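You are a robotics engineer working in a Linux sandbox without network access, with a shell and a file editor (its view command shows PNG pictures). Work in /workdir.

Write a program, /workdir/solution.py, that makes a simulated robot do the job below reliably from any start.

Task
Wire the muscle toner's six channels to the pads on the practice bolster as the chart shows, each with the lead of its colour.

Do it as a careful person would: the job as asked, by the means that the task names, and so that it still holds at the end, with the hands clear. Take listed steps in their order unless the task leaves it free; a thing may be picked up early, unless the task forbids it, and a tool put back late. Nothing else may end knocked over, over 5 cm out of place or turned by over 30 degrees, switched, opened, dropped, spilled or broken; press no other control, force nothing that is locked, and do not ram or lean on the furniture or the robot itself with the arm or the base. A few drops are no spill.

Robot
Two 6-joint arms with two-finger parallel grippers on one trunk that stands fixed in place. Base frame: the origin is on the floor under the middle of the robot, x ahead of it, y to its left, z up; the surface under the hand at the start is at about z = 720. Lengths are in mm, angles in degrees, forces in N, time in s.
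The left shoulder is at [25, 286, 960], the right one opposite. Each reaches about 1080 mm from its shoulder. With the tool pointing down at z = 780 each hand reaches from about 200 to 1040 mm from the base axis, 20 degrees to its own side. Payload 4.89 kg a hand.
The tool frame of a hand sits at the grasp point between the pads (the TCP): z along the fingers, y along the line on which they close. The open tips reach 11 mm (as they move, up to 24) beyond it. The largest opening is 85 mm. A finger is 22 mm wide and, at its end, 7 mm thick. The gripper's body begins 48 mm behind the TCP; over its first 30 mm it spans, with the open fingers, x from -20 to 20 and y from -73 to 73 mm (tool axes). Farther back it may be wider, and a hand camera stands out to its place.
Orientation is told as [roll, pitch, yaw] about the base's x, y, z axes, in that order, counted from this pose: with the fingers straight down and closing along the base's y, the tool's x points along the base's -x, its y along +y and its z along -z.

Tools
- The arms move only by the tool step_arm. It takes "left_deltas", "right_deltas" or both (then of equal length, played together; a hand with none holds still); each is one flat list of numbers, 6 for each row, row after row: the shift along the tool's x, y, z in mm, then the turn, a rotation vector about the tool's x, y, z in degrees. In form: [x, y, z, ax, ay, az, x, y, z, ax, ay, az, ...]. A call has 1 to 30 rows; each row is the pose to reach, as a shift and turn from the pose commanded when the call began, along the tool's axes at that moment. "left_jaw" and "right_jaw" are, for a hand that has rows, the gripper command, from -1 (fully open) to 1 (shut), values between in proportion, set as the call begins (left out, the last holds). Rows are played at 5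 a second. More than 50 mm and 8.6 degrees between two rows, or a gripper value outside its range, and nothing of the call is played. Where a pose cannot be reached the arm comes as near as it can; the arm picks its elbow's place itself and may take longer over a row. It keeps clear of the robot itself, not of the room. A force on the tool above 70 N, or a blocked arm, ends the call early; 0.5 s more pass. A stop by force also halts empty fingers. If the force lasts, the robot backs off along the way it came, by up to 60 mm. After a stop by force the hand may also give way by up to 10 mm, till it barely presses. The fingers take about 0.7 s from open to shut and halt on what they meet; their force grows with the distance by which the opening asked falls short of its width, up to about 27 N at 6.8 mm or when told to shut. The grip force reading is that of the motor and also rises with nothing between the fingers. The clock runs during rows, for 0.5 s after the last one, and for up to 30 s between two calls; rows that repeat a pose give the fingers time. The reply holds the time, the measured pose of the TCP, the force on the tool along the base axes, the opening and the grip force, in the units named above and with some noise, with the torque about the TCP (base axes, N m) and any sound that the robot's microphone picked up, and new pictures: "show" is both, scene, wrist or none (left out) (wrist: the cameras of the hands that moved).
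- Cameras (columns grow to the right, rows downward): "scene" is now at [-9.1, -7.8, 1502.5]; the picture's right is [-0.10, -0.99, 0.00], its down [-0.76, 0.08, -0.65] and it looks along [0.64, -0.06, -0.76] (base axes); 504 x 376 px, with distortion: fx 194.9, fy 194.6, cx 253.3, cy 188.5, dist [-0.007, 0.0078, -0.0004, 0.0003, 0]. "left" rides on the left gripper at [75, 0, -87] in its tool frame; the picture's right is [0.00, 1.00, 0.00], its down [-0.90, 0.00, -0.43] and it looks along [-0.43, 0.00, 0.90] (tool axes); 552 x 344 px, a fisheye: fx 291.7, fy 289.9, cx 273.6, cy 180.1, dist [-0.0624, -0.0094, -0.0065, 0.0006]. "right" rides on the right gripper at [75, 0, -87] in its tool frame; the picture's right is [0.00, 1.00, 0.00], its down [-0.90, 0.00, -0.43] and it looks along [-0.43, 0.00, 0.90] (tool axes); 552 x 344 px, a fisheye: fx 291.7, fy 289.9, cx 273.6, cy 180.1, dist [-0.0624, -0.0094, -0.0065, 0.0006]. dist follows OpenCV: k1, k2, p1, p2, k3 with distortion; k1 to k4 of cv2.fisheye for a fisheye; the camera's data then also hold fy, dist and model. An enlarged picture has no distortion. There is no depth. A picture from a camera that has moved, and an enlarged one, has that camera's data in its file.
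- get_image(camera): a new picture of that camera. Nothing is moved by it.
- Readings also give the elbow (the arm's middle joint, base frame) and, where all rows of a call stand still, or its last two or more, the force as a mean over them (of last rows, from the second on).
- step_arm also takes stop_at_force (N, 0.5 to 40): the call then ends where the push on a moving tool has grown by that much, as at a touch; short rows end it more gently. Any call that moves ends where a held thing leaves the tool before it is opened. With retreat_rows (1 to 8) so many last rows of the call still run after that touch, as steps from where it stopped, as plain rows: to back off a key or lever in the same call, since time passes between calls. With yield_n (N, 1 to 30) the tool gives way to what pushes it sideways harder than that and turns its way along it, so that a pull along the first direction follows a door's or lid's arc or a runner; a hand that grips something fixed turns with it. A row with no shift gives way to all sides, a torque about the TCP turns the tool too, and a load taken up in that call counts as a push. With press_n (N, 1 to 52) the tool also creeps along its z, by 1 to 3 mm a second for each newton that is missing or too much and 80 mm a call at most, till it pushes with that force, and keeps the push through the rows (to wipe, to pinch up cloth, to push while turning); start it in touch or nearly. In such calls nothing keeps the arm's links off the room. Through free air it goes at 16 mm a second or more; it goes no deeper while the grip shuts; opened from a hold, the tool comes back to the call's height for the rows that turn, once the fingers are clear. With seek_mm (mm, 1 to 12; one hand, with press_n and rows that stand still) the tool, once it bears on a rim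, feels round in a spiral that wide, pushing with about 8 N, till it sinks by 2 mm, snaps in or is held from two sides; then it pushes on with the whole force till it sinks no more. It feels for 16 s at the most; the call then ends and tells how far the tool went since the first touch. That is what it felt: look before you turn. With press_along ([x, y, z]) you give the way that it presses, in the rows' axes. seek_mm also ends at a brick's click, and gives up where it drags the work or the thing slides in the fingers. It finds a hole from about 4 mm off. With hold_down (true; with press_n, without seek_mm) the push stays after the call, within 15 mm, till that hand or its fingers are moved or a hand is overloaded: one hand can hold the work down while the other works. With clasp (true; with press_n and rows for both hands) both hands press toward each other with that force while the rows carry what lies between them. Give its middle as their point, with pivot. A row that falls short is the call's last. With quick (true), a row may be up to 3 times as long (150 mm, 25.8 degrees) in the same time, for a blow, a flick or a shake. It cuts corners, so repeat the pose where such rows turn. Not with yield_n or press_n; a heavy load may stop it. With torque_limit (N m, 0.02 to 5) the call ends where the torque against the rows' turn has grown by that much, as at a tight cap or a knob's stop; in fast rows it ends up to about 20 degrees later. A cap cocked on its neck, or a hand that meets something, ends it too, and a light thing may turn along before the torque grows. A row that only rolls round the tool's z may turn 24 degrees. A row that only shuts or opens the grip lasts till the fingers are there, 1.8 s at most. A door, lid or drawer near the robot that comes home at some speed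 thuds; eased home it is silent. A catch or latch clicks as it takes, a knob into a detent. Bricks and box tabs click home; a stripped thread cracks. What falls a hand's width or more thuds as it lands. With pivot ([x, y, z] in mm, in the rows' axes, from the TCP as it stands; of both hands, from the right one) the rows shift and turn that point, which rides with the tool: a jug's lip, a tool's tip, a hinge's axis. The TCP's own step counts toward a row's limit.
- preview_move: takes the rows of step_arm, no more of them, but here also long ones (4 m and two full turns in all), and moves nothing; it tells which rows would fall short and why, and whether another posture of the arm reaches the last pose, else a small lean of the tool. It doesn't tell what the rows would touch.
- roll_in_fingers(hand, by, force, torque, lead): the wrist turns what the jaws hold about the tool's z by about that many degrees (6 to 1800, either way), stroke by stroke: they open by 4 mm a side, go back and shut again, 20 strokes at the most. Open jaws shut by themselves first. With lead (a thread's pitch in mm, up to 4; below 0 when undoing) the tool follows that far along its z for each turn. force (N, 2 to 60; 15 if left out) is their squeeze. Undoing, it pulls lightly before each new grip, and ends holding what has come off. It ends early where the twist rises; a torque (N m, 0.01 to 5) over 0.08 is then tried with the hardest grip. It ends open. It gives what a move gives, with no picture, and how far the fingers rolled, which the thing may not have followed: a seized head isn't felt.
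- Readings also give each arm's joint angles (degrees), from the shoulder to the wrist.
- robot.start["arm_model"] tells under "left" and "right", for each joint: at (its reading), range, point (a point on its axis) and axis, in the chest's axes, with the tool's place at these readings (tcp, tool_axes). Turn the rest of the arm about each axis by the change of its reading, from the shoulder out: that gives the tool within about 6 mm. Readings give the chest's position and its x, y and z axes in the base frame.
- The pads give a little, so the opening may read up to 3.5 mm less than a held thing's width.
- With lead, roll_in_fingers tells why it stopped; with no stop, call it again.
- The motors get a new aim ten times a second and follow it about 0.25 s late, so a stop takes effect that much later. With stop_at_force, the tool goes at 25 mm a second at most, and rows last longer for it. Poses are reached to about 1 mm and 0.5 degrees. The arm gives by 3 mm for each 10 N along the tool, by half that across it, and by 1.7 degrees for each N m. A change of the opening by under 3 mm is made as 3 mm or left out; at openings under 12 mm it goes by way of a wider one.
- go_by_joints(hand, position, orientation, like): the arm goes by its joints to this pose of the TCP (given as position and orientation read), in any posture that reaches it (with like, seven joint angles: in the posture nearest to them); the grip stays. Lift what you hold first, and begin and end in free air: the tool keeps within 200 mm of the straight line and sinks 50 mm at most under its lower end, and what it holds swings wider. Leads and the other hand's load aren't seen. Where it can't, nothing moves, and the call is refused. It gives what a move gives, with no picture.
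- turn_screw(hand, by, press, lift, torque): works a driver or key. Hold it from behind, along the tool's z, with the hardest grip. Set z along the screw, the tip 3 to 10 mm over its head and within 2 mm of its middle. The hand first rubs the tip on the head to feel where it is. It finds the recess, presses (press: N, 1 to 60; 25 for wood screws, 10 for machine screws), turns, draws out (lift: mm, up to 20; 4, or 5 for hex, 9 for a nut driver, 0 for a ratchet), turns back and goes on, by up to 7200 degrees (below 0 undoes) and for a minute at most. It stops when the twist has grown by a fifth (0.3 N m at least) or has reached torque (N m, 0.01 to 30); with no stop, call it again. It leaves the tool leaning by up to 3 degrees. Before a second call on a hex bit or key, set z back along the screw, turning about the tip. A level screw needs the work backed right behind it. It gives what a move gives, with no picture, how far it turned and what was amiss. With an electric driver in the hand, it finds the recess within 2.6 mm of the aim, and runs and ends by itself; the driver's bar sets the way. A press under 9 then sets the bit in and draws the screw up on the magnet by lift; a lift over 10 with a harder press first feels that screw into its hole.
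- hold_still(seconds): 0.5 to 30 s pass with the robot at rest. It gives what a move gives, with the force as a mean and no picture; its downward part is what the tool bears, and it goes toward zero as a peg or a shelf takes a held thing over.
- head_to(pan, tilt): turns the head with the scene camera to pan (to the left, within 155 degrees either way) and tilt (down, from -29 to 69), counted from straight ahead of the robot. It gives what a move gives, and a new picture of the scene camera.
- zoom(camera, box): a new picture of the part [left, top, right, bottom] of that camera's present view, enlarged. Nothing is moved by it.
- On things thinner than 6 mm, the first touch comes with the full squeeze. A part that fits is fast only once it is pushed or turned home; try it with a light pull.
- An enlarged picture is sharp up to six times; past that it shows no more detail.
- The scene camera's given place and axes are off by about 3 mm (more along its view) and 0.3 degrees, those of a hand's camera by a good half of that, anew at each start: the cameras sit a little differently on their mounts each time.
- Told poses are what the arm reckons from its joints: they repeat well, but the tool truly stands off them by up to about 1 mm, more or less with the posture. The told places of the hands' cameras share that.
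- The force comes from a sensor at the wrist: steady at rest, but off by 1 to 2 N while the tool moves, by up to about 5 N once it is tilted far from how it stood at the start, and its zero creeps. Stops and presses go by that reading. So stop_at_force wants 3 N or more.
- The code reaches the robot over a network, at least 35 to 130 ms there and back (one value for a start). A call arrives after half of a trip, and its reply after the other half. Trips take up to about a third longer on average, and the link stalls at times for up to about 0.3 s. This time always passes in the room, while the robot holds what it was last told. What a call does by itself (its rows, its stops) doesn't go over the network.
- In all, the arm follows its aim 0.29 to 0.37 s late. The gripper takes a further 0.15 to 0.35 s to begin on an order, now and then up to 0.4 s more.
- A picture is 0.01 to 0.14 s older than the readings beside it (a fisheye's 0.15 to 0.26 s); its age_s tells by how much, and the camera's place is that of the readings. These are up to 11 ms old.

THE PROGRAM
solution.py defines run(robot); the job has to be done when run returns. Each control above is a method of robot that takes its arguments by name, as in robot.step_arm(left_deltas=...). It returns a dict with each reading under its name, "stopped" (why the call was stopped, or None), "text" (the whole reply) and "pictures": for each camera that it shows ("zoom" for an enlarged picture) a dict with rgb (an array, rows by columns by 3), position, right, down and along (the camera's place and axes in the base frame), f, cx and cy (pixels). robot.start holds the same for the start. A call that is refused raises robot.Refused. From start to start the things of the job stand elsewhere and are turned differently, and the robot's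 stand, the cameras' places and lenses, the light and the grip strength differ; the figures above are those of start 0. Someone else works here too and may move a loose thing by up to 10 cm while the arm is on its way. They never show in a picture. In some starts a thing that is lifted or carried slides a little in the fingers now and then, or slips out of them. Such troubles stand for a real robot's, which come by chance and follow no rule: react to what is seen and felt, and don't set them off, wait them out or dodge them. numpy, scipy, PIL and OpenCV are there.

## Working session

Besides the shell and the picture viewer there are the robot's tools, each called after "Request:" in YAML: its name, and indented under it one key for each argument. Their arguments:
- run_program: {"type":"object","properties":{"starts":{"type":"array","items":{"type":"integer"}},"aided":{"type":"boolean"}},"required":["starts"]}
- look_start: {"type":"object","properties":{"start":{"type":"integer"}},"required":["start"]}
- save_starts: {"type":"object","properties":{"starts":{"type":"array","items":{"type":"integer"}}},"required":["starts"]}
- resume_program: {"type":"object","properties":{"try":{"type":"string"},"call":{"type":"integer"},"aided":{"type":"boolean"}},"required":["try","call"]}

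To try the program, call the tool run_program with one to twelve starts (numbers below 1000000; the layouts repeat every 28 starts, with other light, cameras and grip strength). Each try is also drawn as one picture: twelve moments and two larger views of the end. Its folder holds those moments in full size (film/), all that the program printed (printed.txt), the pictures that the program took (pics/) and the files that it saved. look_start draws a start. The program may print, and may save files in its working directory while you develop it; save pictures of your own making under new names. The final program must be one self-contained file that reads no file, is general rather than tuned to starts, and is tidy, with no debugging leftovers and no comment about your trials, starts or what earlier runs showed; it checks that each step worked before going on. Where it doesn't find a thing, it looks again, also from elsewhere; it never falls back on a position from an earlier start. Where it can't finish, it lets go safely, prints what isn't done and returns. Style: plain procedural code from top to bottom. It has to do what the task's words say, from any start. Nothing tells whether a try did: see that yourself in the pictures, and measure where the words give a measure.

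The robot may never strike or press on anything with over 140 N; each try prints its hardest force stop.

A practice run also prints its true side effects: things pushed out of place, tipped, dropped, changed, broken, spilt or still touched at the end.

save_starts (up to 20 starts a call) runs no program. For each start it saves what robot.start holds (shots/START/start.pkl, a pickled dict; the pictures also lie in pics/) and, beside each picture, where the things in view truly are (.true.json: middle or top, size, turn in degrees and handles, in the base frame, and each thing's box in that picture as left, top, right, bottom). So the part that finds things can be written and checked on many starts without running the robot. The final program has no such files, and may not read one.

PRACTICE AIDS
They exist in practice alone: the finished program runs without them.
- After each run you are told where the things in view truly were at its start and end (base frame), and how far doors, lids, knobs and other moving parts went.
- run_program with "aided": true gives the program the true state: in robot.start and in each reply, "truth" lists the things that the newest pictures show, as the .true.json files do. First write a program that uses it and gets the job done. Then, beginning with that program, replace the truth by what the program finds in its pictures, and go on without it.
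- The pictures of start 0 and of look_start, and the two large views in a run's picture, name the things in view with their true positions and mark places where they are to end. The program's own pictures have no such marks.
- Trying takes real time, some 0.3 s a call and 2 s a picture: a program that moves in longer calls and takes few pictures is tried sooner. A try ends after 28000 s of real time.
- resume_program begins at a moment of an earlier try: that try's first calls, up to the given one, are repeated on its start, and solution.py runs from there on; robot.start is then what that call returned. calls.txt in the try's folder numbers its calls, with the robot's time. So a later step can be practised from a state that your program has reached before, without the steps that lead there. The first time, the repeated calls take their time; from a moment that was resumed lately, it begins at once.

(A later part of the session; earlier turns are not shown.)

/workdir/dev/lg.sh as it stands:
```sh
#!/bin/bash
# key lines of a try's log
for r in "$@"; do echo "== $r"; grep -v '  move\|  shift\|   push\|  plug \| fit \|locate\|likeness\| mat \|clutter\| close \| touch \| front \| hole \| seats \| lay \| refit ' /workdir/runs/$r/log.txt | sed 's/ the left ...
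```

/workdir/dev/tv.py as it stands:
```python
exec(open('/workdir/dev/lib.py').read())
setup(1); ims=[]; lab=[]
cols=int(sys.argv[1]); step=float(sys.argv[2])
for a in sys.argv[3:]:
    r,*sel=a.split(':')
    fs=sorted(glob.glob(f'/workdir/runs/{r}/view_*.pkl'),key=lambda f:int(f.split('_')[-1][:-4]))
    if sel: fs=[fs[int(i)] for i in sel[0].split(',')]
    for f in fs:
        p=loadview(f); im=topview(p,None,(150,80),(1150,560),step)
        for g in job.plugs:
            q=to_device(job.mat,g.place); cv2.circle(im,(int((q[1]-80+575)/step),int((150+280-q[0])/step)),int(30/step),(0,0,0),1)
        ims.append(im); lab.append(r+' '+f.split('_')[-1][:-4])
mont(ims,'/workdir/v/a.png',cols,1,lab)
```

View /workdir/v/a.png

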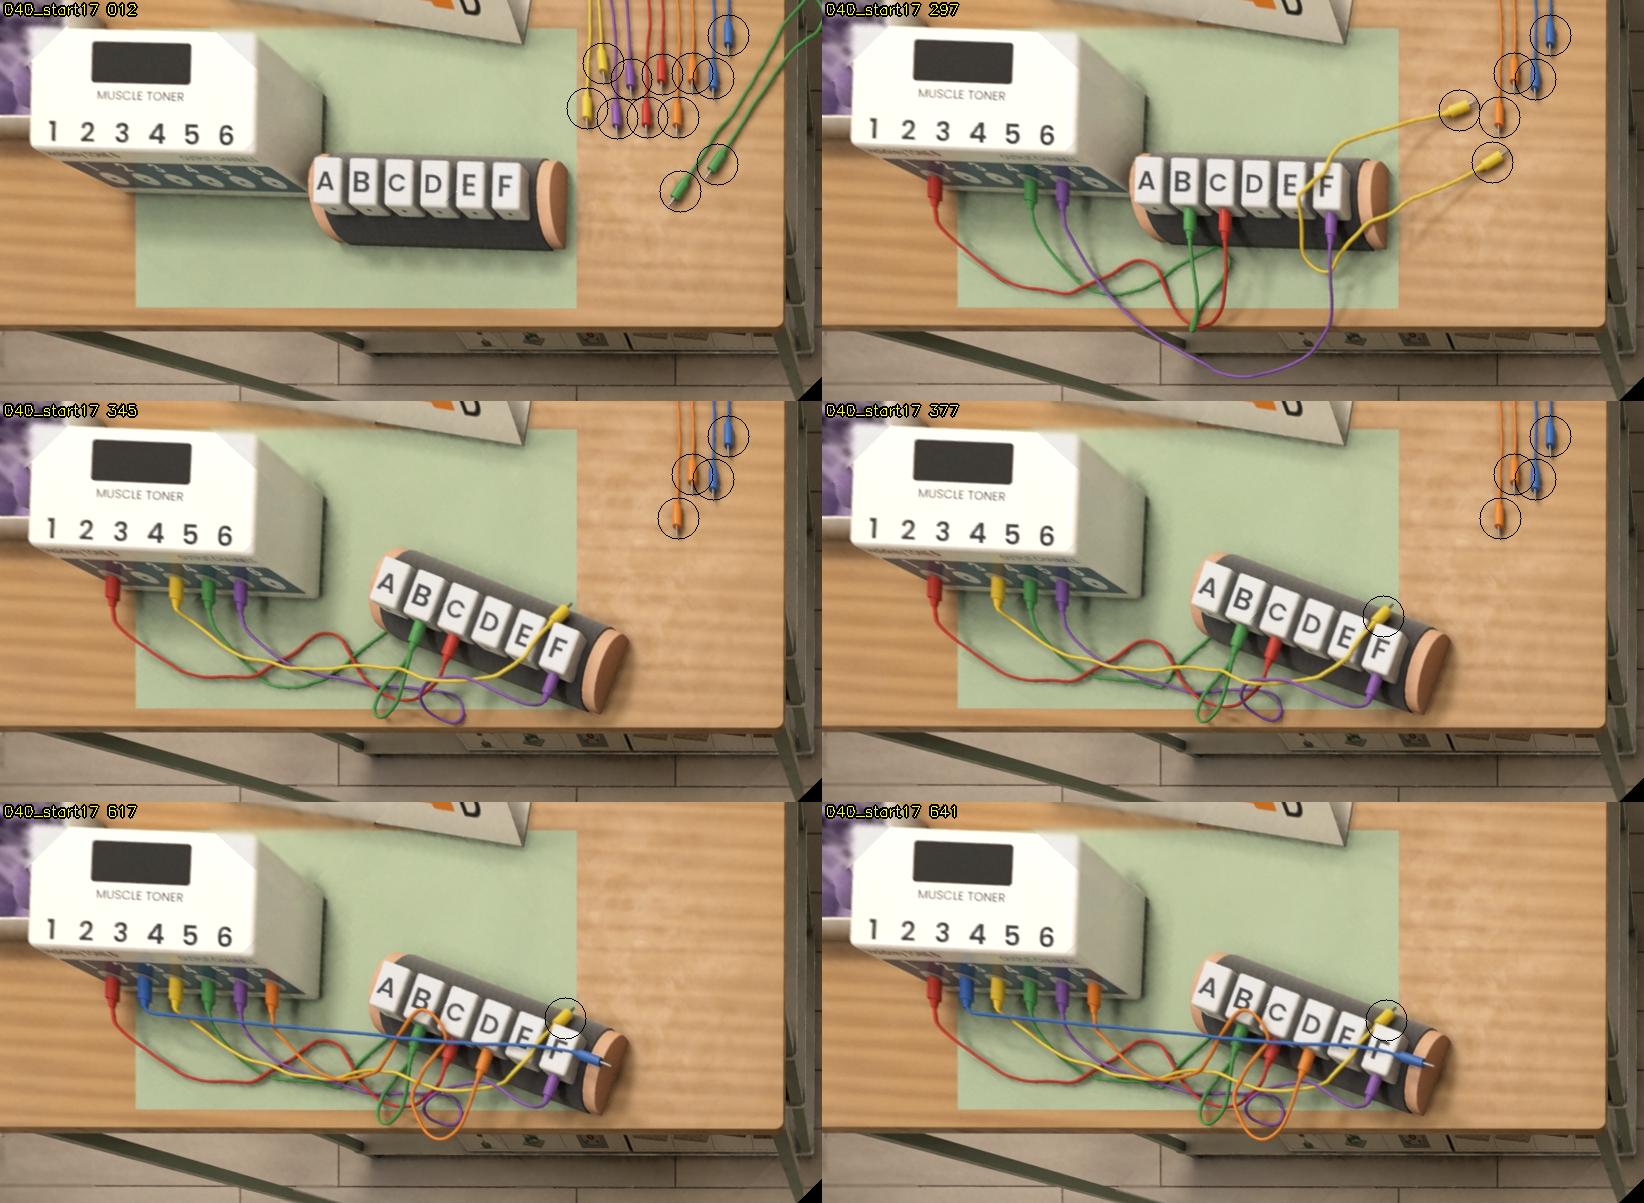

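```bash
cd /workdir && awk -F'[# ]' '$2>=202 && $2<=222 || $2>=297 && $2<=318' runs/040_start17/log.txt | cut -c1-230; grep ' fit bolster\| refit bolster' runs/040_start17/log.txt | head -20
```

```text
383#202 fit toner [961.1, 273.2, -47.0] by [0.0, 0.0, 0.0] score 0.46
383#202 fit bolster [696.6, 80.9, -46.5] by [-2.2, -4.1, 0.3] score 0.59
383#202 fit chart [989.8, -52.0, -53.6] by [0.0, -0.3, 0.0] score 0.39
383#202 seats [10.0, 10.0, 10.0, 10.0]
383#202   plug blue [228.0, 360.0] 136.0 score 0.81 clutter 0.0 pieces 2.0 take [0.0, 1.0] cost 4.97
383#202   plug blue [289.0, 379.0] 136.0 score 0.81 clutter 0.0 pieces 2.0 take [0.0, 1.0] cost 5.59
383#202   plug yellow [246.0, 205.0] 140.0 score 0.87 clutter 0.12 pieces 2.0 take [0.0, 1.0] cost 8.5
383#202   plug yellow [178.0, 186.0] 136.0 score 0.83 clutter 0.0 pieces 2.0 take [1.0, 1.0] cost 1.42
383#202   plug purple [223.0, 245.0] 140.0 score 0.87 clutter 0.0 pieces 2.0 take [1.0, 1.0] cost 1.71
383#202   plug purple [168.0, 227.0] 140.0 score 0.86 clutter 0.0 pieces 2.0 take [1.0, 1.0] cost 1.26
383#202   plug orange [234.0, 331.0] 136.0 score 0.82 clutter 0.0 pieces 2.0 take [0.0, 1.0] cost 4.98
383#202   plug orange [172.0, 312.0] 136.0 score 0.76 clutter 0.0 pieces 2.0 take [1.0, 1.0] cost 1.63
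395#203   move left [636.0, -188.0, 859.0] off [-2.2, -0.9, -2.6] [-0.0, -0.0, 151.0] F [-0.8, 1.0, -0.2] w 20.8 j7 -171.9 
397#204   move left [636.0, -188.0, 809.0] off [0.4, 0.5, -0.2] [0.0, -0.0, 151.0] F [-0.8, 0.6, 0.4] w 20.8 j7 -172.1 
397#205 close purple [646.0, -189.0, 136.0, 9.0] [671.2, -242.2, 140.0, 8.9]
397#205 clutter [0.0, 0.0, 0.0, 0.0, 0.0]
398#206   move left [650.0, -193.0, 764.0] off [0.6, 0.5, 0.2] [-0.0, 0.0, 151.0] F [-1.0, 0.6, 0.4] w 20.8 j7 -171.8 
400#207   move left [650.0, -193.0, 750.0] off [-0.8, -0.7, 0.4] [-0.0, 0.0, 151.0] F [-0.8, 0.5, 0.5] w 20.8 j7 -171.7 
402#208   shift left [0.0, 0.0, 0.0] at [648.8, -193.2, 749.9] F [-0.8, 0.3, 0.6] w 15.6 
403#209   shift left [-0.0, -0.0, -11.9] at [649.0, -193.4, 744.3] F [-0.8, 1.0, 0.7] w 15.6 stopped in row 4 (left hand): the force on the tool changed by as much as was asked; the commanded pose now li
404#210   shift left [0.0, 0.0, 1.5] at [649.0, -193.3, 745.5] F [-0.8, 0.4, 0.1] w 15.6 
406#211   shift left [0.0, 0.0, 0.0] at [649.0, -193.3, 745.5] F [-0.8, 0.5, 0.2] w 12.4 
406#211 PICK left purple along -5.0 raised 0.3 width 12.4 offset [-4.8, -0.0, 19.2]
408#212   move left [649.0, -193.0, 776.0] off [0.0, 0.2, 0.3] [-0.0, 0.0, 151.0] F [0.0, 0.7, -1.0] w 12.4 j7 -171.7 
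408#212 lay purple spot [-41.9, 368.8, 0.0]
410#213   move left [647.0, -193.0, 1070.0] off [1.2, 0.9, -0.6] [2.0, 4.0, 151.0] F [-0.7, 1.1, -0.7] w 12.4 j7 -172.0 
418#215   move left [632.0, -184.0, 1404.0] off [0.6, -0.1, -0.0] [-45.0, -0.0, 43.0] F [-2.0, -0.3, -2.1] w 12.4 j7 81.1 
421#216   move left [430.0, -108.0, 1389.0] off [-0.7, -0.5, -0.4] [-15.0, 2.0, 43.0] F [-1.0, 0.6, -0.3] w 12.4 j7 85.6 
426#217   move left [438.0, -102.0, 1357.0] off [-0.1, -0.5, 0.3] [-10.0, 1.0, 43.0] F [-0.7, 0.5, -0.5] w 12.4 j7 84.2 
429#218   move left [542.0, -8.0, 1299.0] off [-0.5, 0.4, -0.2] [0.0, 0.0, 43.0] F [-0.9, 0.6, 0.0] w 12.4 j7 72.7 
434#219   move left [853.0, 287.0, 865.0] off [-0.4, -0.9, -2.0] [0.0, 0.0, 43.0] F [-0.5, 0.8, -0.4] w 12.4 j7 43.1 
438#220   move left [877.0, 268.0, 855.0] off [-0.3, -0.7, 0.7] [-0.0, -0.0, -47.0] F [-0.8, 0.7, 0.1] w 12.4 j7 -45.9 
438#221 refit toner [963.1, 275.2, -47.1] by [2.0, 2.0, -0.1] score 0.45 0.45
441#222   move left [894.0, 286.0, 810.0] off [0.1, 0.6, 0.0] [-0.0, -0.0, -47.0] F [-1.0, 0.6, -0.3] w 12.4 j7 -47.2 
564#297 fit toner [961.6, 273.6, -47.0] by [0.0, 0.3, 0.0] score 0.45
564#297 fit bolster [696.9, 81.2, -46.4] by [-0.9, -3.4, 0.2] score 0.57
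564#297 fit chart [990.1, -51.7, -53.7] by [0.0, 0.0, -0.2] score 0.39
564#297 seats [10.0, 10.0, 10.0, 10.0, 10.0, 10.0]
564#297   plug blue [289.0, 379.0] 136.0 score 0.81 clutter 0.0 pieces 2.0 take [0.0, 1.0] cost 5.57
564#297   plug blue [226.0, 361.0] 136.0 score 0.79 clutter 0.0 pieces 2.0 take [0.0, 1.0] cost 5.01
564#297   plug yellow [109.0, 304.0] -100.0 score 0.88 clutter 0.05 pieces 3.0 take [1.0, 1.0] cost -16.86
564#297   plug yellow [180.0, 256.0] -112.0 score 0.85 clutter 0.12 pieces 3.0 take [1.0, 1.0] cost -13.93
564#297   plug orange [234.0, 332.0] 136.0 score 0.84 clutter 0.0 pieces 2.0 take [0.0, 1.0] cost 4.92
564#297   plug orange [171.0, 312.0] 136.0 score 0.7 clutter 0.0 pieces 2.0 take [1.0, 1.0] cost 1.86
573#298   move left [549.0, -222.0, 859.0] off [-0.5, -0.3, 1.0] [-0.0, -0.0, -100.0] F [0.0, 1.3, 0.0] w 20.8 j7 -56.9 
575#299   move left [549.0, -222.0, 809.0] off [0.5, 0.1, 0.6] [0.0, -0.0, -100.0] F [-0.2, 0.9, 0.3] w 20.8 j7 -56.9 
575#300 close yellow [550.0, -202.1, -104.0, 9.1] [634.0, -221.7, -112.0, 8.5]
575#300 clutter [0.0, 0.0, 0.0, 0.0, 0.0]
577#301   move left [551.0, -197.0, 764.0] off [-0.4, -0.4, 0.3] [0.0, -0.0, -104.0] F [-0.4, 0.8, 0.7] w 20.8 j7 -62.1 
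578#302   move left [551.0, -197.0, 750.0] off [0.3, 0.3, 0.1] [0.0, 0.0, -104.0] F [-0.5, 0.8, -0.1] w 20.8 j7 -62.1 
580#303   shift left [0.0, 0.0, 0.0] at [551.6, -197.0, 749.5] F [-0.4, 0.7, 0.4] w 16.0 
582#304   shift left [-0.0, -0.0, -11.5] at [551.5, -196.9, 744.4] F [-0.8, 1.1, 0.7] w 16.0 stopped in row 4 (left hand): the force on the tool changed by as much as was asked; the commanded pose now li
582#305   shift left [0.0, 0.0, 1.5] at [551.4, -196.9, 745.5] F [-0.9, 0.7, -0.1] w 16.0 
584#306   shift left [0.0, 0.0, 0.0] at [551.4, -196.9, 745.5] F [-0.8, 0.7, 0.3] w 12.0 
584#306 PICK left yellow along -5.0 raised 0.4 width 12.0 offset [-5.6, -0.0, 19.1]
586#307   move left [551.0, -197.0, 776.0] off [-0.2, -0.1, 0.1] [0.0, 0.0, -104.0] F [-0.7, 0.8, -0.4] w 12.0 j7 -62.1 
586#307 lay yellow spot [-43.0, 341.3, 0.0]
589#308   move left [551.0, -197.0, 1069.0] off [1.5, 1.8, -0.5] [-0.0, -0.0, -104.0] F [0.2, 3.4, -3.5] w 12.0 j7 -63.0 
594#309   move left [538.0, -196.0, 1405.0] off [1.7, -1.4, -4.1] [-39.0, 3.0, 42.0] F [0.9, 3.2, -18.4] w 12.4 j7 85.4 
596#310   move left [449.0, -88.0, 1389.0] off [-1.2, -1.0, 2.3] [-16.0, 1.0, 43.0] F [1.9, 2.0, -12.6] w 12.0 j7 83.1 
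601#311   move left [457.0, -83.0, 1357.0] off [-1.5, 0.1, 0.3] [-10.0, 1.0, 43.0] F [0.2, 2.9, -8.5] w 12.0 j7 82.1 
604#312   move left [561.0, 11.0, 1299.0] off [-0.3, -0.7, -1.3] [0.0, 0.0, 43.0] F [-0.5, 0.8, -0.3] w 12.0 j7 70.2 
609#313   move left [916.0, 346.0, 865.0] off [-0.4, -1.9, -1.3] [-0.0, 0.0, 43.0] F [-0.9, 0.6, 0.4] w 12.0 j7 39.0 
613#314   move left [939.0, 327.0, 855.0] off [-0.1, 0.1, -1.4] [5.0, -0.0, -47.0] F [-1.1, 0.7, 0.1] w 12.0 j7 -48.8 
613#315 refit toner [962.8, 275.1, -47.1] by [1.2, 1.5, -0.1] score 0.45 0.45
616#316   move left [922.0, 313.0, 810.0] off [-0.2, 0.0, 0.2] [5.0, 0.0, -47.0] F [-0.2, 0.5, 0.2] w 12.0 j7 -48.2 
616#318 front 1.2 -0.5 score 0.51
616#318 GRIP pin 9.5 tilt 0.0 offset [-6.8, -0.5, 19.1]
6#12 fit bolster [695.9, 80.7, -46.4] by [0.0, 0.0, 0.0] score 0.6
115#62 fit bolster [695.9, 80.7, -46.4] by [0.0, 0.0, 0.0] score 0.6
156#76 refit bolster [698.1, 84.4, -46.7] by [2.2, 3.8, -0.4] score 0.51 0.51
201#109 fit bolster [696.6, 80.7, -46.6] by [-1.6, -3.8, 0.2] score 0.59
306#159 fit bolster [696.2, 80.7, -46.6] by [-0.3, 0.0, 0.0] score 0.59
339#173 refit bolster [698.8, 84.9, -46.8] by [2.5, 4.2, -0.2] score 0.5 0.5
383#202 fit bolster [696.6, 80.9, -46.5] by [-2.2, -4.1, 0.3] score 0.59
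483#252 fit bolster [696.6, 80.9, -46.5] by [0.0, 0.0, 0.0] score 0.58
517#266 refit bolster [697.8, 84.6, -46.6] by [1.2, 3.8, -0.1] score 0.52 0.52
564#297 fit bolster [696.9, 81.2, -46.4] by [-0.9, -3.4, 0.2] score 0.57
655#345 fit bolster [618.1, 62.4, -58.4] by [-78.8, -18.8, -12.0] score 0.16
706#377 fit bolster [619.4, 63.7, -64.4] by [1.2, 1.2, -6.0] score 0.47
706#384 fit bolster [619.4, 63.7, -64.4] by [0.0, 0.0, 0.0] score 0.47
706#391 fit bolster [619.4, 63.7, -64.6] by [0.0, 0.0, -0.2] score 0.47
706#398 fit bolster [619.4, 63.7, -64.6] by [0.0, 0.0, 0.0] score 0.47
706#405 fit bolster [619.4, 63.7, -64.4] by [0.0, 0.0, 0.2] score 0.47
706#412 fit bolster [619.4, 63.7, -64.4] by [0.0, 0.0, 0.0] score 0.47
706#419 fit bolster [619.4, 63.7, -64.4] by [0.0, 0.0, 0.0] score 0.47
706#426 fit bolster [619.4, 63.7, -64.6] by [0.0, 0.0, -0.2] score 0.47
706#433 fit bolster [619.4, 63.7, -64.4] by [0.0, 0.0, 0.2] score 0.47
```

```bash
cd /workdir && sed -i 's/topview(p,None,(150,80),(1150,560),step)/topview(p,None,(MY,80),(1150,SY),step)/; s/int((150+280-q\[0\])/int((MY+SY\/2-q[0])/' dev/tv.py && sed -i '2i import os; MY,SY=(280,820) if os.environ.get("FULL") else (150,560)' dev/tv.py && FULL=1 python dev/tv.py 2 1.5 040_start17:0,4,5,6
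```

```text
(no output)
```

View /workdir/v/a.png

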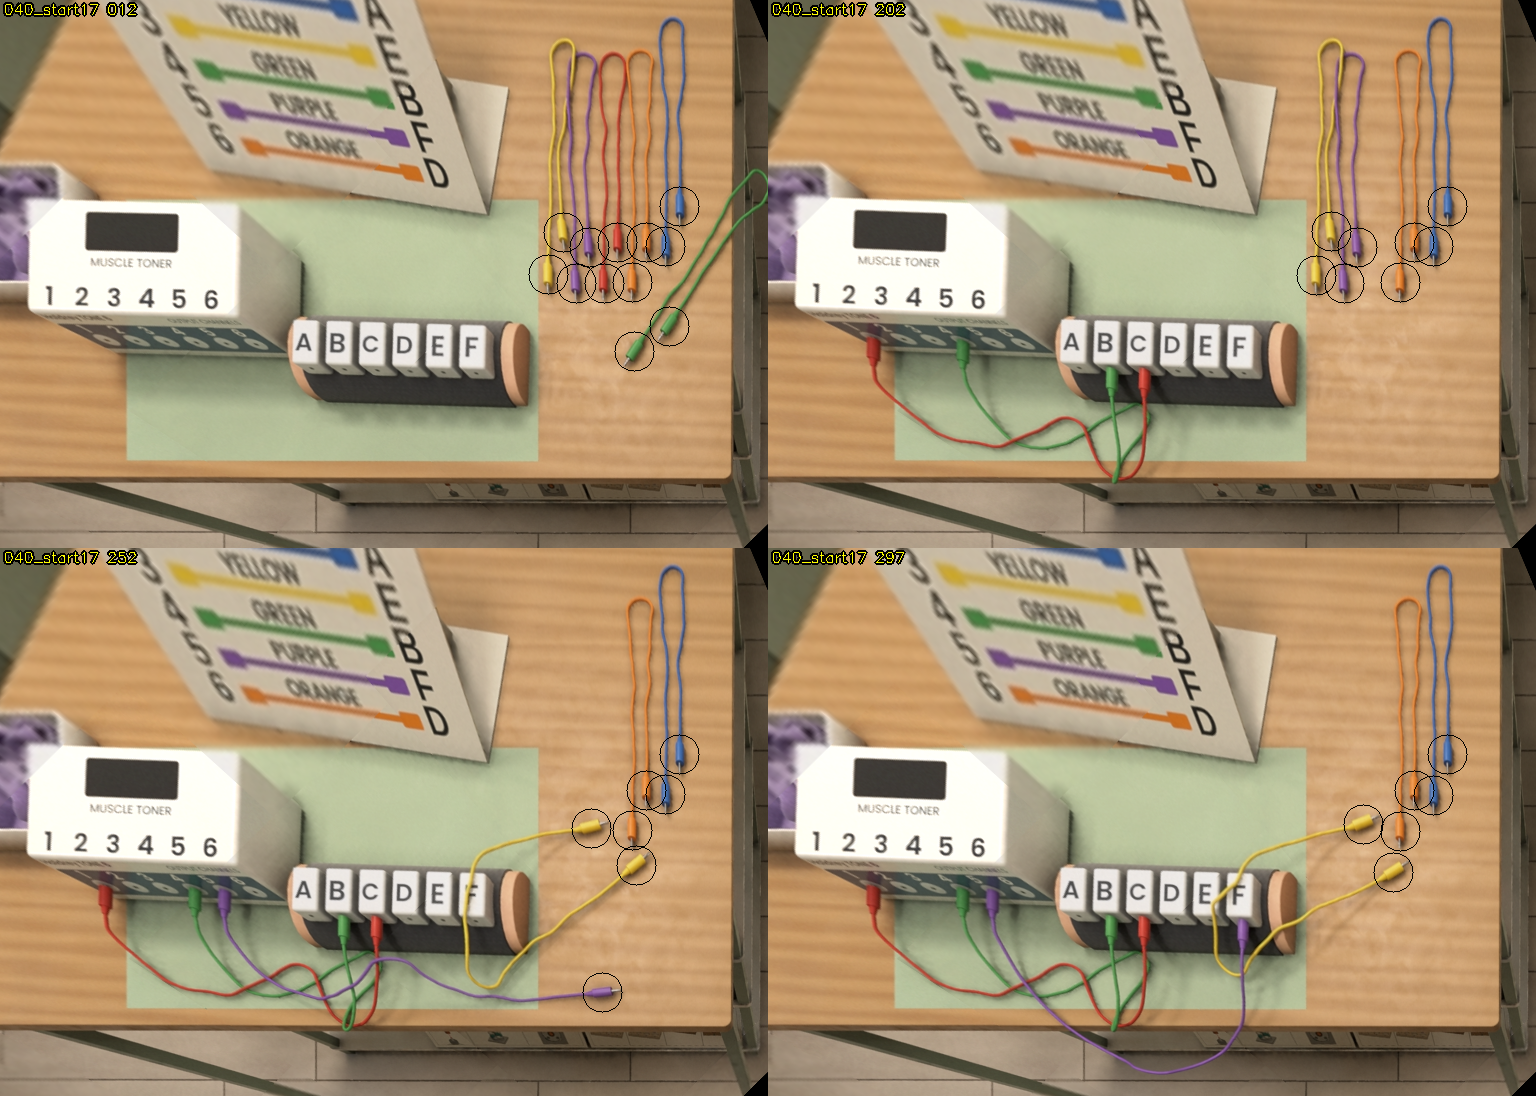

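```bash
cd /workdir && dev/lg.sh 040_start16 | grep -v 'GRIP\|START' | head -50; ls runs/040_start16/view*; FULL=1 python dev/tv.py 2 1.5 040_start16:0,1,2,3,4,5
```

```text
== 040_start16
12 DRAW 28.0
26 DRAW 10.0
40 DRAW 4.0
63 PICK left red along -5.0 raised 0.2 width 12.5
90 HOME toner -107.5 1.0 w 12.5 1,-1,-0/8.1 7,1,2/8.1 14,2,2/8.8 9,1,1/12.5
111 PICK left red along -5.0 raised 0.4 width 12.0
132 HOME bolster -23.0 1.0 w 12.0 3,0,1/7.8 11,1,3/7.8 11,1,2/9.6 11,-1,0/11.6
153 PICK left orange along -5.0 raised 0.5 width 12.0
181 HOME toner 107.5 1.0 w 12.0 0,-1,-1/6.8 7,0,2/6.7 15,0,3/7.1 20,2,2/7.9 22,0,1/10.3 27,0,-0/11.6
203 PICK left orange along -5.0 raised 0.3 width 12.0
226 HOME bolster 23.0 1.0 w 12.0 2,1,1/6.1 9,-1,2/6.1 14,-0,3/6.5 16,0,0/8.6 17,-0,2/10.7
248 PICK left green along -5.0 raised 0.3 width 12.0
275 HOME toner 21.5 1.0 w 12.0 4,-0,-1/10.6 9,0,0/10.5 16,1,1/10.7 20,3,2/11.6
297 PICK left green along -5.0 raised 0.3 width 12.0
324 AGAIN green bolster
348 HOME bolster -69.0 0.0 w 12.0 2,-1,-0/3.3 8,1,1/3.2 15,-0,2/3.3 24,2,4/3.4 28,2,2/3.7 34,2,3/4.3
361 HOME bolster -69.0 0.0 w 7.6 -1,1,0/4.4 7,2,1/4.4 9,0,0/6.1 14,-1,1/7.0 22,1,1/7.5 28,-0,2/7.4 35,2,4/7.5 24,-1,2/13.0
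365 HOME bolster -69.0 0.0 w 9.9 3,-2,0/15.0 10,-2,1/15.3
367 TAP 1.0 [1.8, -1.2, -0.7] heard: snap
387 PICK left purple along -5.0 raised 0.1 width 12.0
409 HOME toner 64.5 1.0 w 12.0 2,-1,1/10.9
429 PICK left purple along -5.0 raised 0.3 width 12.0
451 HOME bolster 115.0 1.0 w 12.0 3,0,0/8.1 11,-0,2/8.1 15,0,3/9.2 17,-0,1/11.1 20,-0,3/12.6
473 PICK left yellow along -5.0 raised 0.5 width 12.0
500 HOME toner -21.5 1.0 w 12.0 -1,-2,-1/5.8 6,-0,0/5.8 13,3,1/5.9 18,1,3/6.6 19,0,2/9.3 21,1,1/11.4
521 PICK left yellow along -5.0 raised 0.3 width 12.0
544 HOME bolster 69.0 1.0 w 12.0 2,0,1/10.4 9,-1,2/10.5 16,1,1/10.5 24,1,2/10.6 25,-1,3/12.8
559 SEARCH blue
561 SEARCH blue
563 SEARCH blue
565 SEARCH blue
565 TROUBLE blue the blue lead is not seen where it can be taken
575 SEARCH blue
577 SEARCH blue
579 SEARCH blue
581 SEARCH blue
581 TROUBLE blue the blue lead is not seen where it can be taken
591 SEARCH blue
593 SEARCH blue
595 SEARCH blue
597 SEARCH blue
597 TROUBLE blue the blue lead is not seen where it can be taken
607 SEARCH blue
609 SEARCH blue
611 SEARCH blue
613 SEARCH blue
613 TROUBLE blue the blue lead is not seen where it can be taken
623 SEARCH blue
625 SEARCH blue
runs/040_start16/view_012.pkl
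runs/040_start16/view_026.pkl
runs/040_start16/view_040.pkl
runs/040_start16/view_054.pkl
runs/040_start16/view_102.pkl
runs/040_start16/view_144.pkl
runs/040_start16/view_194.pkl
runs/040_start16/view_239.pkl
runs/040_start16/view_288.pkl
runs/040_start16/view_378.pkl
runs/040_start16/view_420.pkl
runs/040_start16/view_464.pkl
runs/040_start16/view_512.pkl
runs/040_start16/view_557.pkl
runs/040_start16/view_573.pkl
runs/040_start16/view_589.pkl
runs/040_start16/view_605.pkl
runs/040_start16/view_621.pkl
runs/040_start16/view_637.pkl
runs/040_start16/view_653.pkl
runs/040_start16/view_669.pkl
runs/040_start16/view_685.pkl
runs/040_start16/view_701.pkl
runs/040_start16/view_717.pkl
runs/040_start16/view_733.pkl
runs/040_start16/view_749.pkl
```

View /workdir/v/a.png

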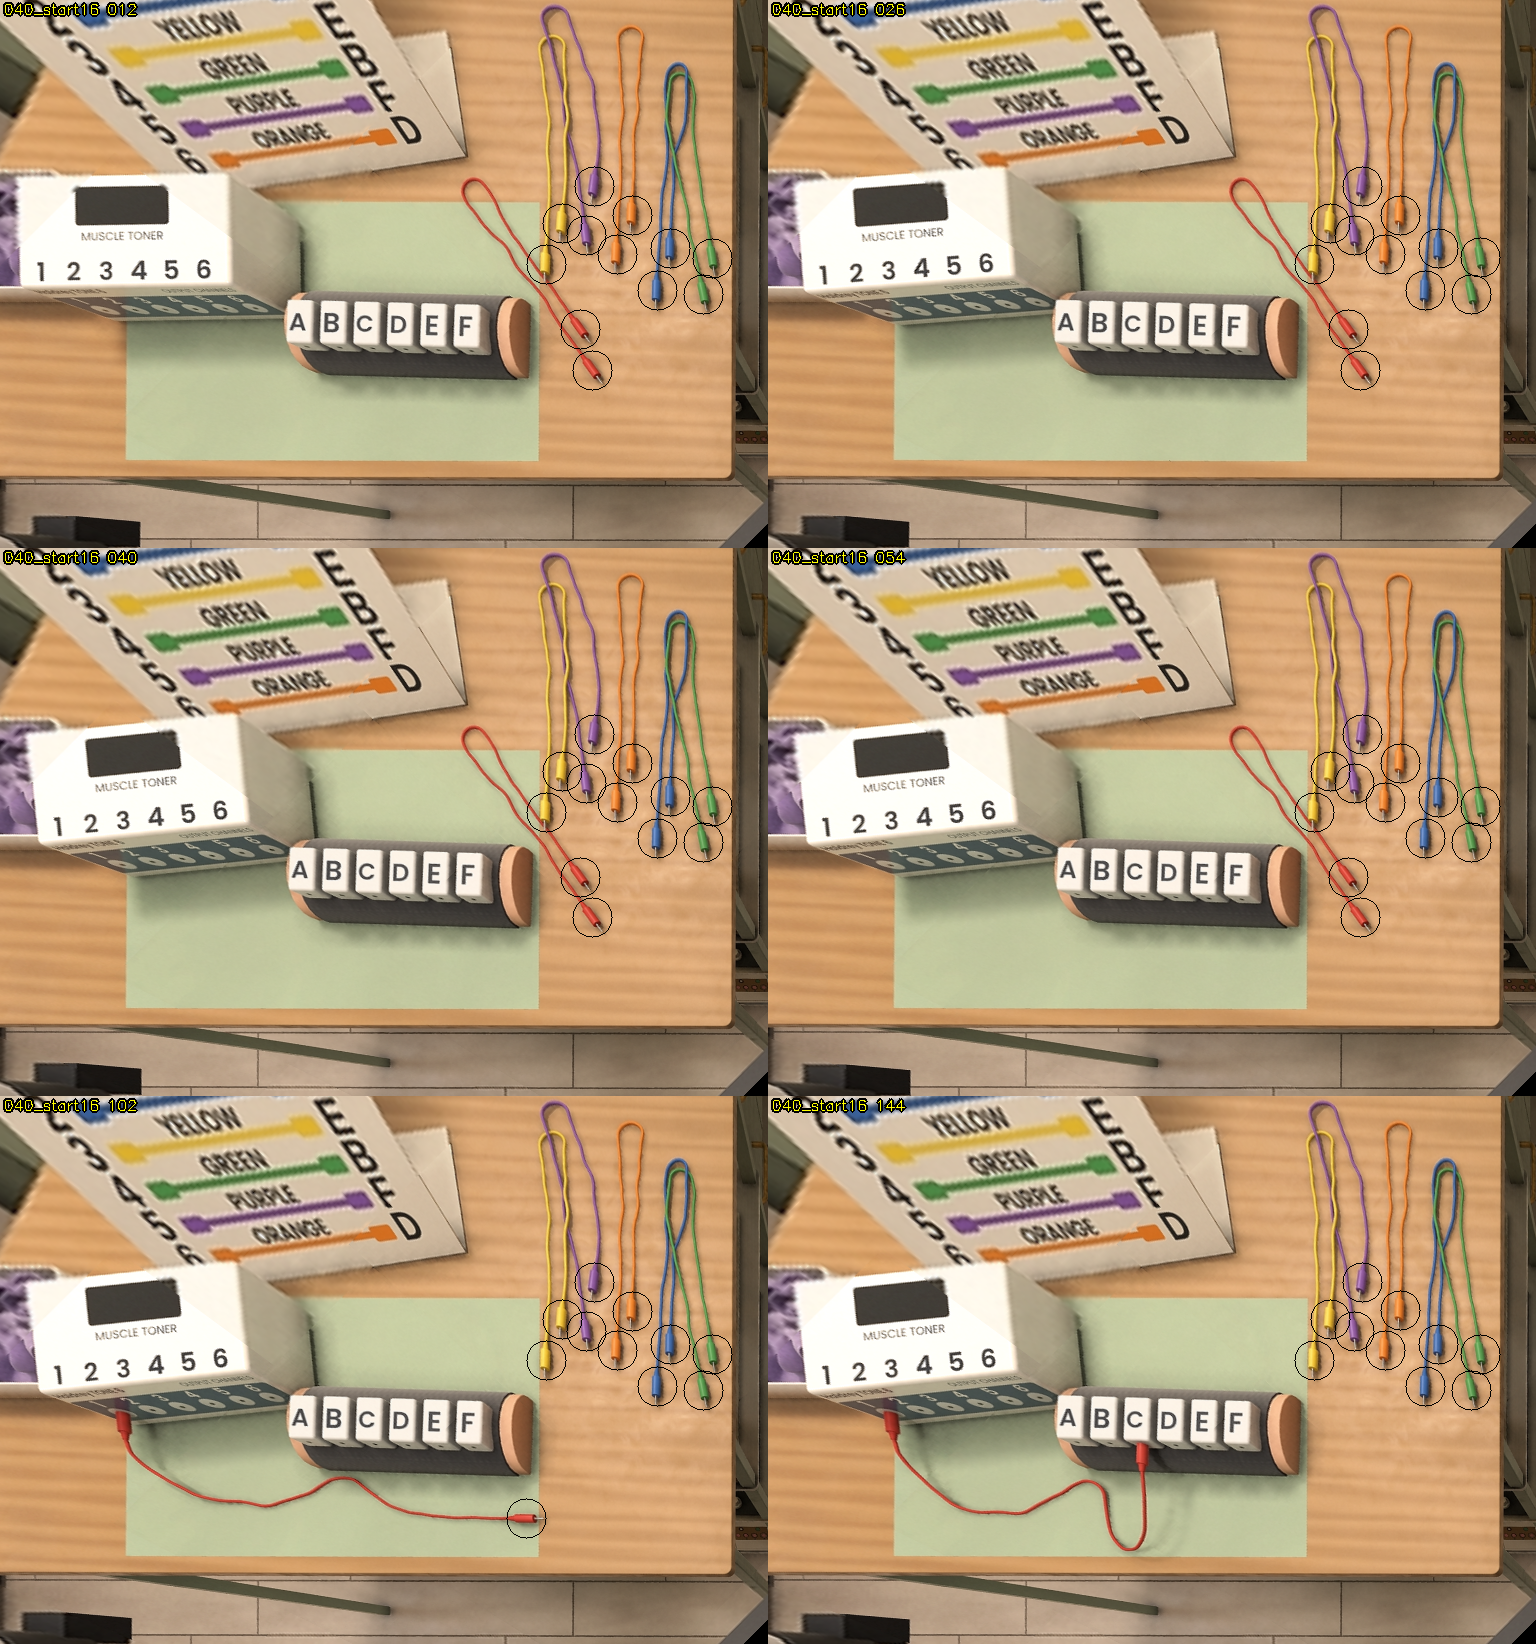

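```bash
cd /workdir && FULL=1 python dev/tv.py 2 1.7 040_start16:7,8 040_start19:0,1,2,3; dev/lg.sh 040_start19 | grep -v 'GRIP\|START\|SEARCH' | head -50; awk -F'[# ]' '$2>=239 && $2<=258' runs/040_start16/log.txt | cut -c1-200
```

```text
== 040_start19
21 PICK left blue along -5.0 raised 0.2 width 12.5
49 HOME toner -64.5 1.0 w 11.9 1,-1,-1/7.1 8,2,1/7.0 13,2,2/7.2 17,3,2/8.3 23,4,2/8.2 21,2,-1/14.9
71 PICK left blue along -5.0 raised 0.3 width 11.9
93 HOME bolster -115.0 1.0 w 11.9 1,0,-0/7.2 5,-0,0/7.3 14,1,2/7.7 19,2,2/8.6 18,-0,1/11.7
115 PICK left purple along -5.0 raised 0.3 width 11.9
143 HOME toner 64.5 1.0 w 11.9 3,-2,0/9.1 9,1,2/9.1 13,2,3/10.4 20,3,2/11.3 26,2,1/11.9 30,2,2/12.3
166 PICK left purple along -5.0 raised 0.2 width 11.9
188 HOME bolster 115.0 1.0 w 11.9 2,0,1/7.4 11,1,3/7.4 14,0,2/7.6 20,-0,4/8.4 16,-1,-1/11.7
210 PICK left orange along -5.0 raised 0.3 width 11.9
242 HOME toner 107.5 1.0 w 11.9 2,-1,1/6.1 8,2,3/6.2 14,1,1/6.6 20,2,3/7.2 17,-1,1/10.1 20,-0,1/11.5
264 PICK left orange along -5.0 raised 0.0 width 12.5
286 HOME bolster 23.0 1.0 w 11.9 2,0,1/7.4 11,1,3/7.4 14,1,1/7.8 21,0,3/8.6 17,-0,0/12.2
308 PICK left red along -5.0 raised 0.2 width 11.9
333 HOME toner -107.5 1.0 w 11.9 1,-1,-1/10.4 7,2,2/10.4 9,2,2/11.9 5,1,-2/14.8
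361 PICK left red along 0.0 raised 0.3 width 2.3
362 DRAWOUT red end 200.0 tether 210.0 hold [-135.3, -427.4, 6.0] spot [-52.6, -255.4, 0.0]
364 TROUBLE red the left hand was held up on its way
395 PICK left red along 0.0 raised 0.3 width 2.0
396 DRAWOUT red end 200.0 tether 210.0 hold [-95.0, -423.0, 6.0] spot [-52.6, -255.4, 0.0]
398 TROUBLE red the left hand was held up on its way
430 PICK left red along 0.0 raised 0.3 width 2.0
432 TROUBLE red the left hand was held up on its way
464 PICK left red along 0.0 raised 0.2 width 2.0
466 TROUBLE red the left hand was held up on its way
490 PICK left yellow along -5.0 raised 0.2 width 11.9
516 HOME toner -21.5 1.0 w 11.9 3,-2,0/7.2 9,1,2/7.2 16,1,3/7.4 19,1,1/8.0 18,1,-0/12.0
538 PICK left yellow along -5.0 raised 0.2 width 11.9
558 HOME bolster 69.0 1.0 w 11.9 2,-0,1/11.0
578 PICK left green along -5.0 raised 0.3 width 12.5
606 HOME toner 21.5 0.0 w 11.9 1,-2,-0/7.2 8,1,2/7.3 15,2,3/7.6 19,2,3/8.1 25,1,3/8.2 24,2,-3/12.1
628 PICK left green along -5.0 raised 0.2 width 11.9
652 HOME bolster -69.0 0.0 w 11.9 2,0,2/5.1 10,2,2/5.2 16,0,0/5.1 25,1,2/5.2 33,1,4/5.4
662 HOME bolster -69.0 1.0 w 6.7 1,-0,0/6.4 10,1,1/6.4 16,1,2/6.4 24,1,0/7.1 27,0,0/8.0 24,-1,1/11.8
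692 PICK left red along 0.0 raised 0.1 width 2.0
694 TROUBLE red the left hand was held up on its way
726 PICK left red along 0.0 raised 0.1 width 1.7
728 TROUBLE red the left hand was held up on its way
751 TROUBLE red the left hand cannot reach a place
767 TROUBLE red the left hand cannot reach a place
792 PICK left red along 0.0 raised 0.1 width 2.9
794 TROUBLE red the left hand was held up on its way
826 PICK left red along 0.0 raised 0.1 width 3.2
827 DRAWOUT red end 200.0 tether 210.0 hold [-112.4, -367.7, 6.0] spot [-63.0, -227.3, 0.0]
829 TROUBLE red the left hand was held up on its way
860 PICK left red along 0.0 raised 21.6 width 28.1
861 DRAWOUT red end 200.0 tether 210.0 hold [-46.5, -407.3, 6.0] spot [-60.9, -228.8, 0.0]
890 PICK left red along 0.0 raised 0.3 width 3.2
892 TROUBLE red the left hand was held up on its way
469#239 fit toner [947.6, 403.4, -38.8] by [-0.3, 0.0, 0.0] score 0.53
469#239 fit bolster [691.2, 236.8, -46.6] by [5.0, 6.2, -0.2] score 0.59
469#239 fit chart [996.9, 143.4, -36.2] by [0.0, 0.0, 0.0] score 0.5
469#239 seats [10.0, 10.0, 10.0, 10.0]
469#239   plug blue [122.0, 346.0] 128.0 score 0.84 clutter 0.0 pieces 2.0 take [1.0, 1.0] cost 1.21
469#239   plug blue [185.0, 361.0] 136.0 score 0.73 clutter 0.03 pieces 2.0 take [1.0, 1.0] cost 3.23
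469#239   plug yellow [217.0, 200.0] 128.0 score 0.87 clutter 0.05 pieces 2.0 take [1.0, 1.0] cost 3.5
469#239   plug yellow [155.0, 178.0] 132.0 score 0.86 clutter 0.03 pieces 2.0 take [1.0, 1.0] cost 2.32
469#239   plug green [118.0, 414.0] 148.0 score 0.89 clutter 0.0 pieces 2.0 take [1.0, 1.0] cost 0.94
469#239   plug green [171.0, 426.0] 144.0 score 0.88 clutter 0.0 pieces 2.0 take [1.0, 1.0] cost 1.5
469#239   plug purple [273.0, 247.0] 128.0 score 0.9 clutter 0.03 pieces 2.0 take [1.0, 1.0] cost 3.43
469#239   plug purple [201.0, 236.0] 144.0 score 0.87 clutter 0.0 pieces 2.0 take [1.0, 1.0] cost 1.9
481#240   move left [459.0, -126.0, 859.0] off [-1.3, -0.5, -0.7] [-0.0, 0.0, 148.0] F [0.6, -1.5, -0.7] w 20.9 j7 -169.6 
483#241   move left [459.0, -126.0, 809.0] off [-0.0, 1.2, 0.5] [0.0, 0.0, 148.0] F [0.7, -0.9, -0.7] w 20.9 j7 -169.8 
483#242 close green [471.5, -138.1, 148.0, 9.3] [500.9, -186.4, 144.0, 9.0]
483#242 clutter [0.0, 0.0, 0.0, 0.0, 0.0]
485#243   move left [476.0, -141.0, 764.0] off [0.3, -0.2, -0.7] [-0.0, -0.0, 148.0] F [0.6, -1.0, -0.4] w 20.9 j7 -169.6 
486#244   move left [476.0, -141.0, 750.0] off [-0.0, -0.6, 0.5] [0.0, 0.0, 148.0] F [1.1, -1.3, -0.5] w 20.9 j7 -169.7 
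488#245   shift left [0.0, 0.0, 0.0] at [475.7, -141.4, 750.1] F [1.0, -0.8, -0.4] w 16.0 
489#246   shift left [-0.0, -0.0, -12.1] at [475.4, -141.4, 744.3] F [0.8, -1.2, 0.6] w 16.0 stopped in row 4 (left hand): the force on the tool changed by as much as was asked; the commanded pose now
490#247   shift left [0.0, 0.0, 1.5] at [475.5, -141.4, 745.3] F [0.7, -1.1, -0.4] w 16.0 
492#248   shift left [0.0, 0.0, 0.0] at [475.6, -141.4, 745.4] F [0.9, -1.2, 0.2] w 12.0 
492#248 PICK left green along -5.0 raised 0.3 width 12.0 offset [-5.3, -0.0, 19.1]
494#249   move left [476.0, -141.0, 775.0] off [-0.1, 1.0, 0.2] [0.0, 0.0, 148.0] F [0.5, -1.0, -0.6] w 12.0 j7 -169.7 
494#249 lay green spot [-80.7, 370.8, 0.0]
497#250   move left [475.0, -140.0, 1069.0] off [-0.3, -0.2, 0.1] [0.0, 0.0, 148.0] F [0.6, -0.7, -1.1] w 12.0 j7 -169.7 
505#252   move left [463.0, -135.0, 1408.0] off [-0.0, 0.2, 0.2] [-24.0, 6.0, 50.0] F [0.3, -1.7, -1.3] w 12.5 j7 92.9 
508#253   move left [402.0, 68.0, 1389.0] off [-0.3, 0.2, -0.6] [0.0, -0.0, 51.0] F [1.0, -1.2, -0.9] w 12.5 j7 81.3 
513#254   move left [410.0, 74.0, 1357.0] off [0.2, -0.1, 0.3] [0.0, -0.0, 51.0] F [0.3, -0.9, -0.5] w 12.0 j7 80.2 
516#255   move left [520.0, 161.0, 1299.0] off [0.3, -1.2, -0.4] [0.0, 0.0, 51.0] F [0.9, -1.6, -0.4] w 12.0 j7 66.1 
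521#256   move left [865.0, 435.0, 865.0] off [1.1, -3.3, -1.3] [-0.0, 0.0, 51.0] F [0.3, -1.6, -0.4] w 12.0 j7 40.3 
525#257   move left [892.0, 421.0, 855.0] off [-0.6, 0.2, -0.9] [0.0, 0.0, -39.0] F [0.3, -0.8, -0.2] w 12.0 j7 -47.9 
525#258 refit toner [942.3, 394.9, -38.8] by [-5.2, -8.5, 0.0] score 0.39 0.38
```

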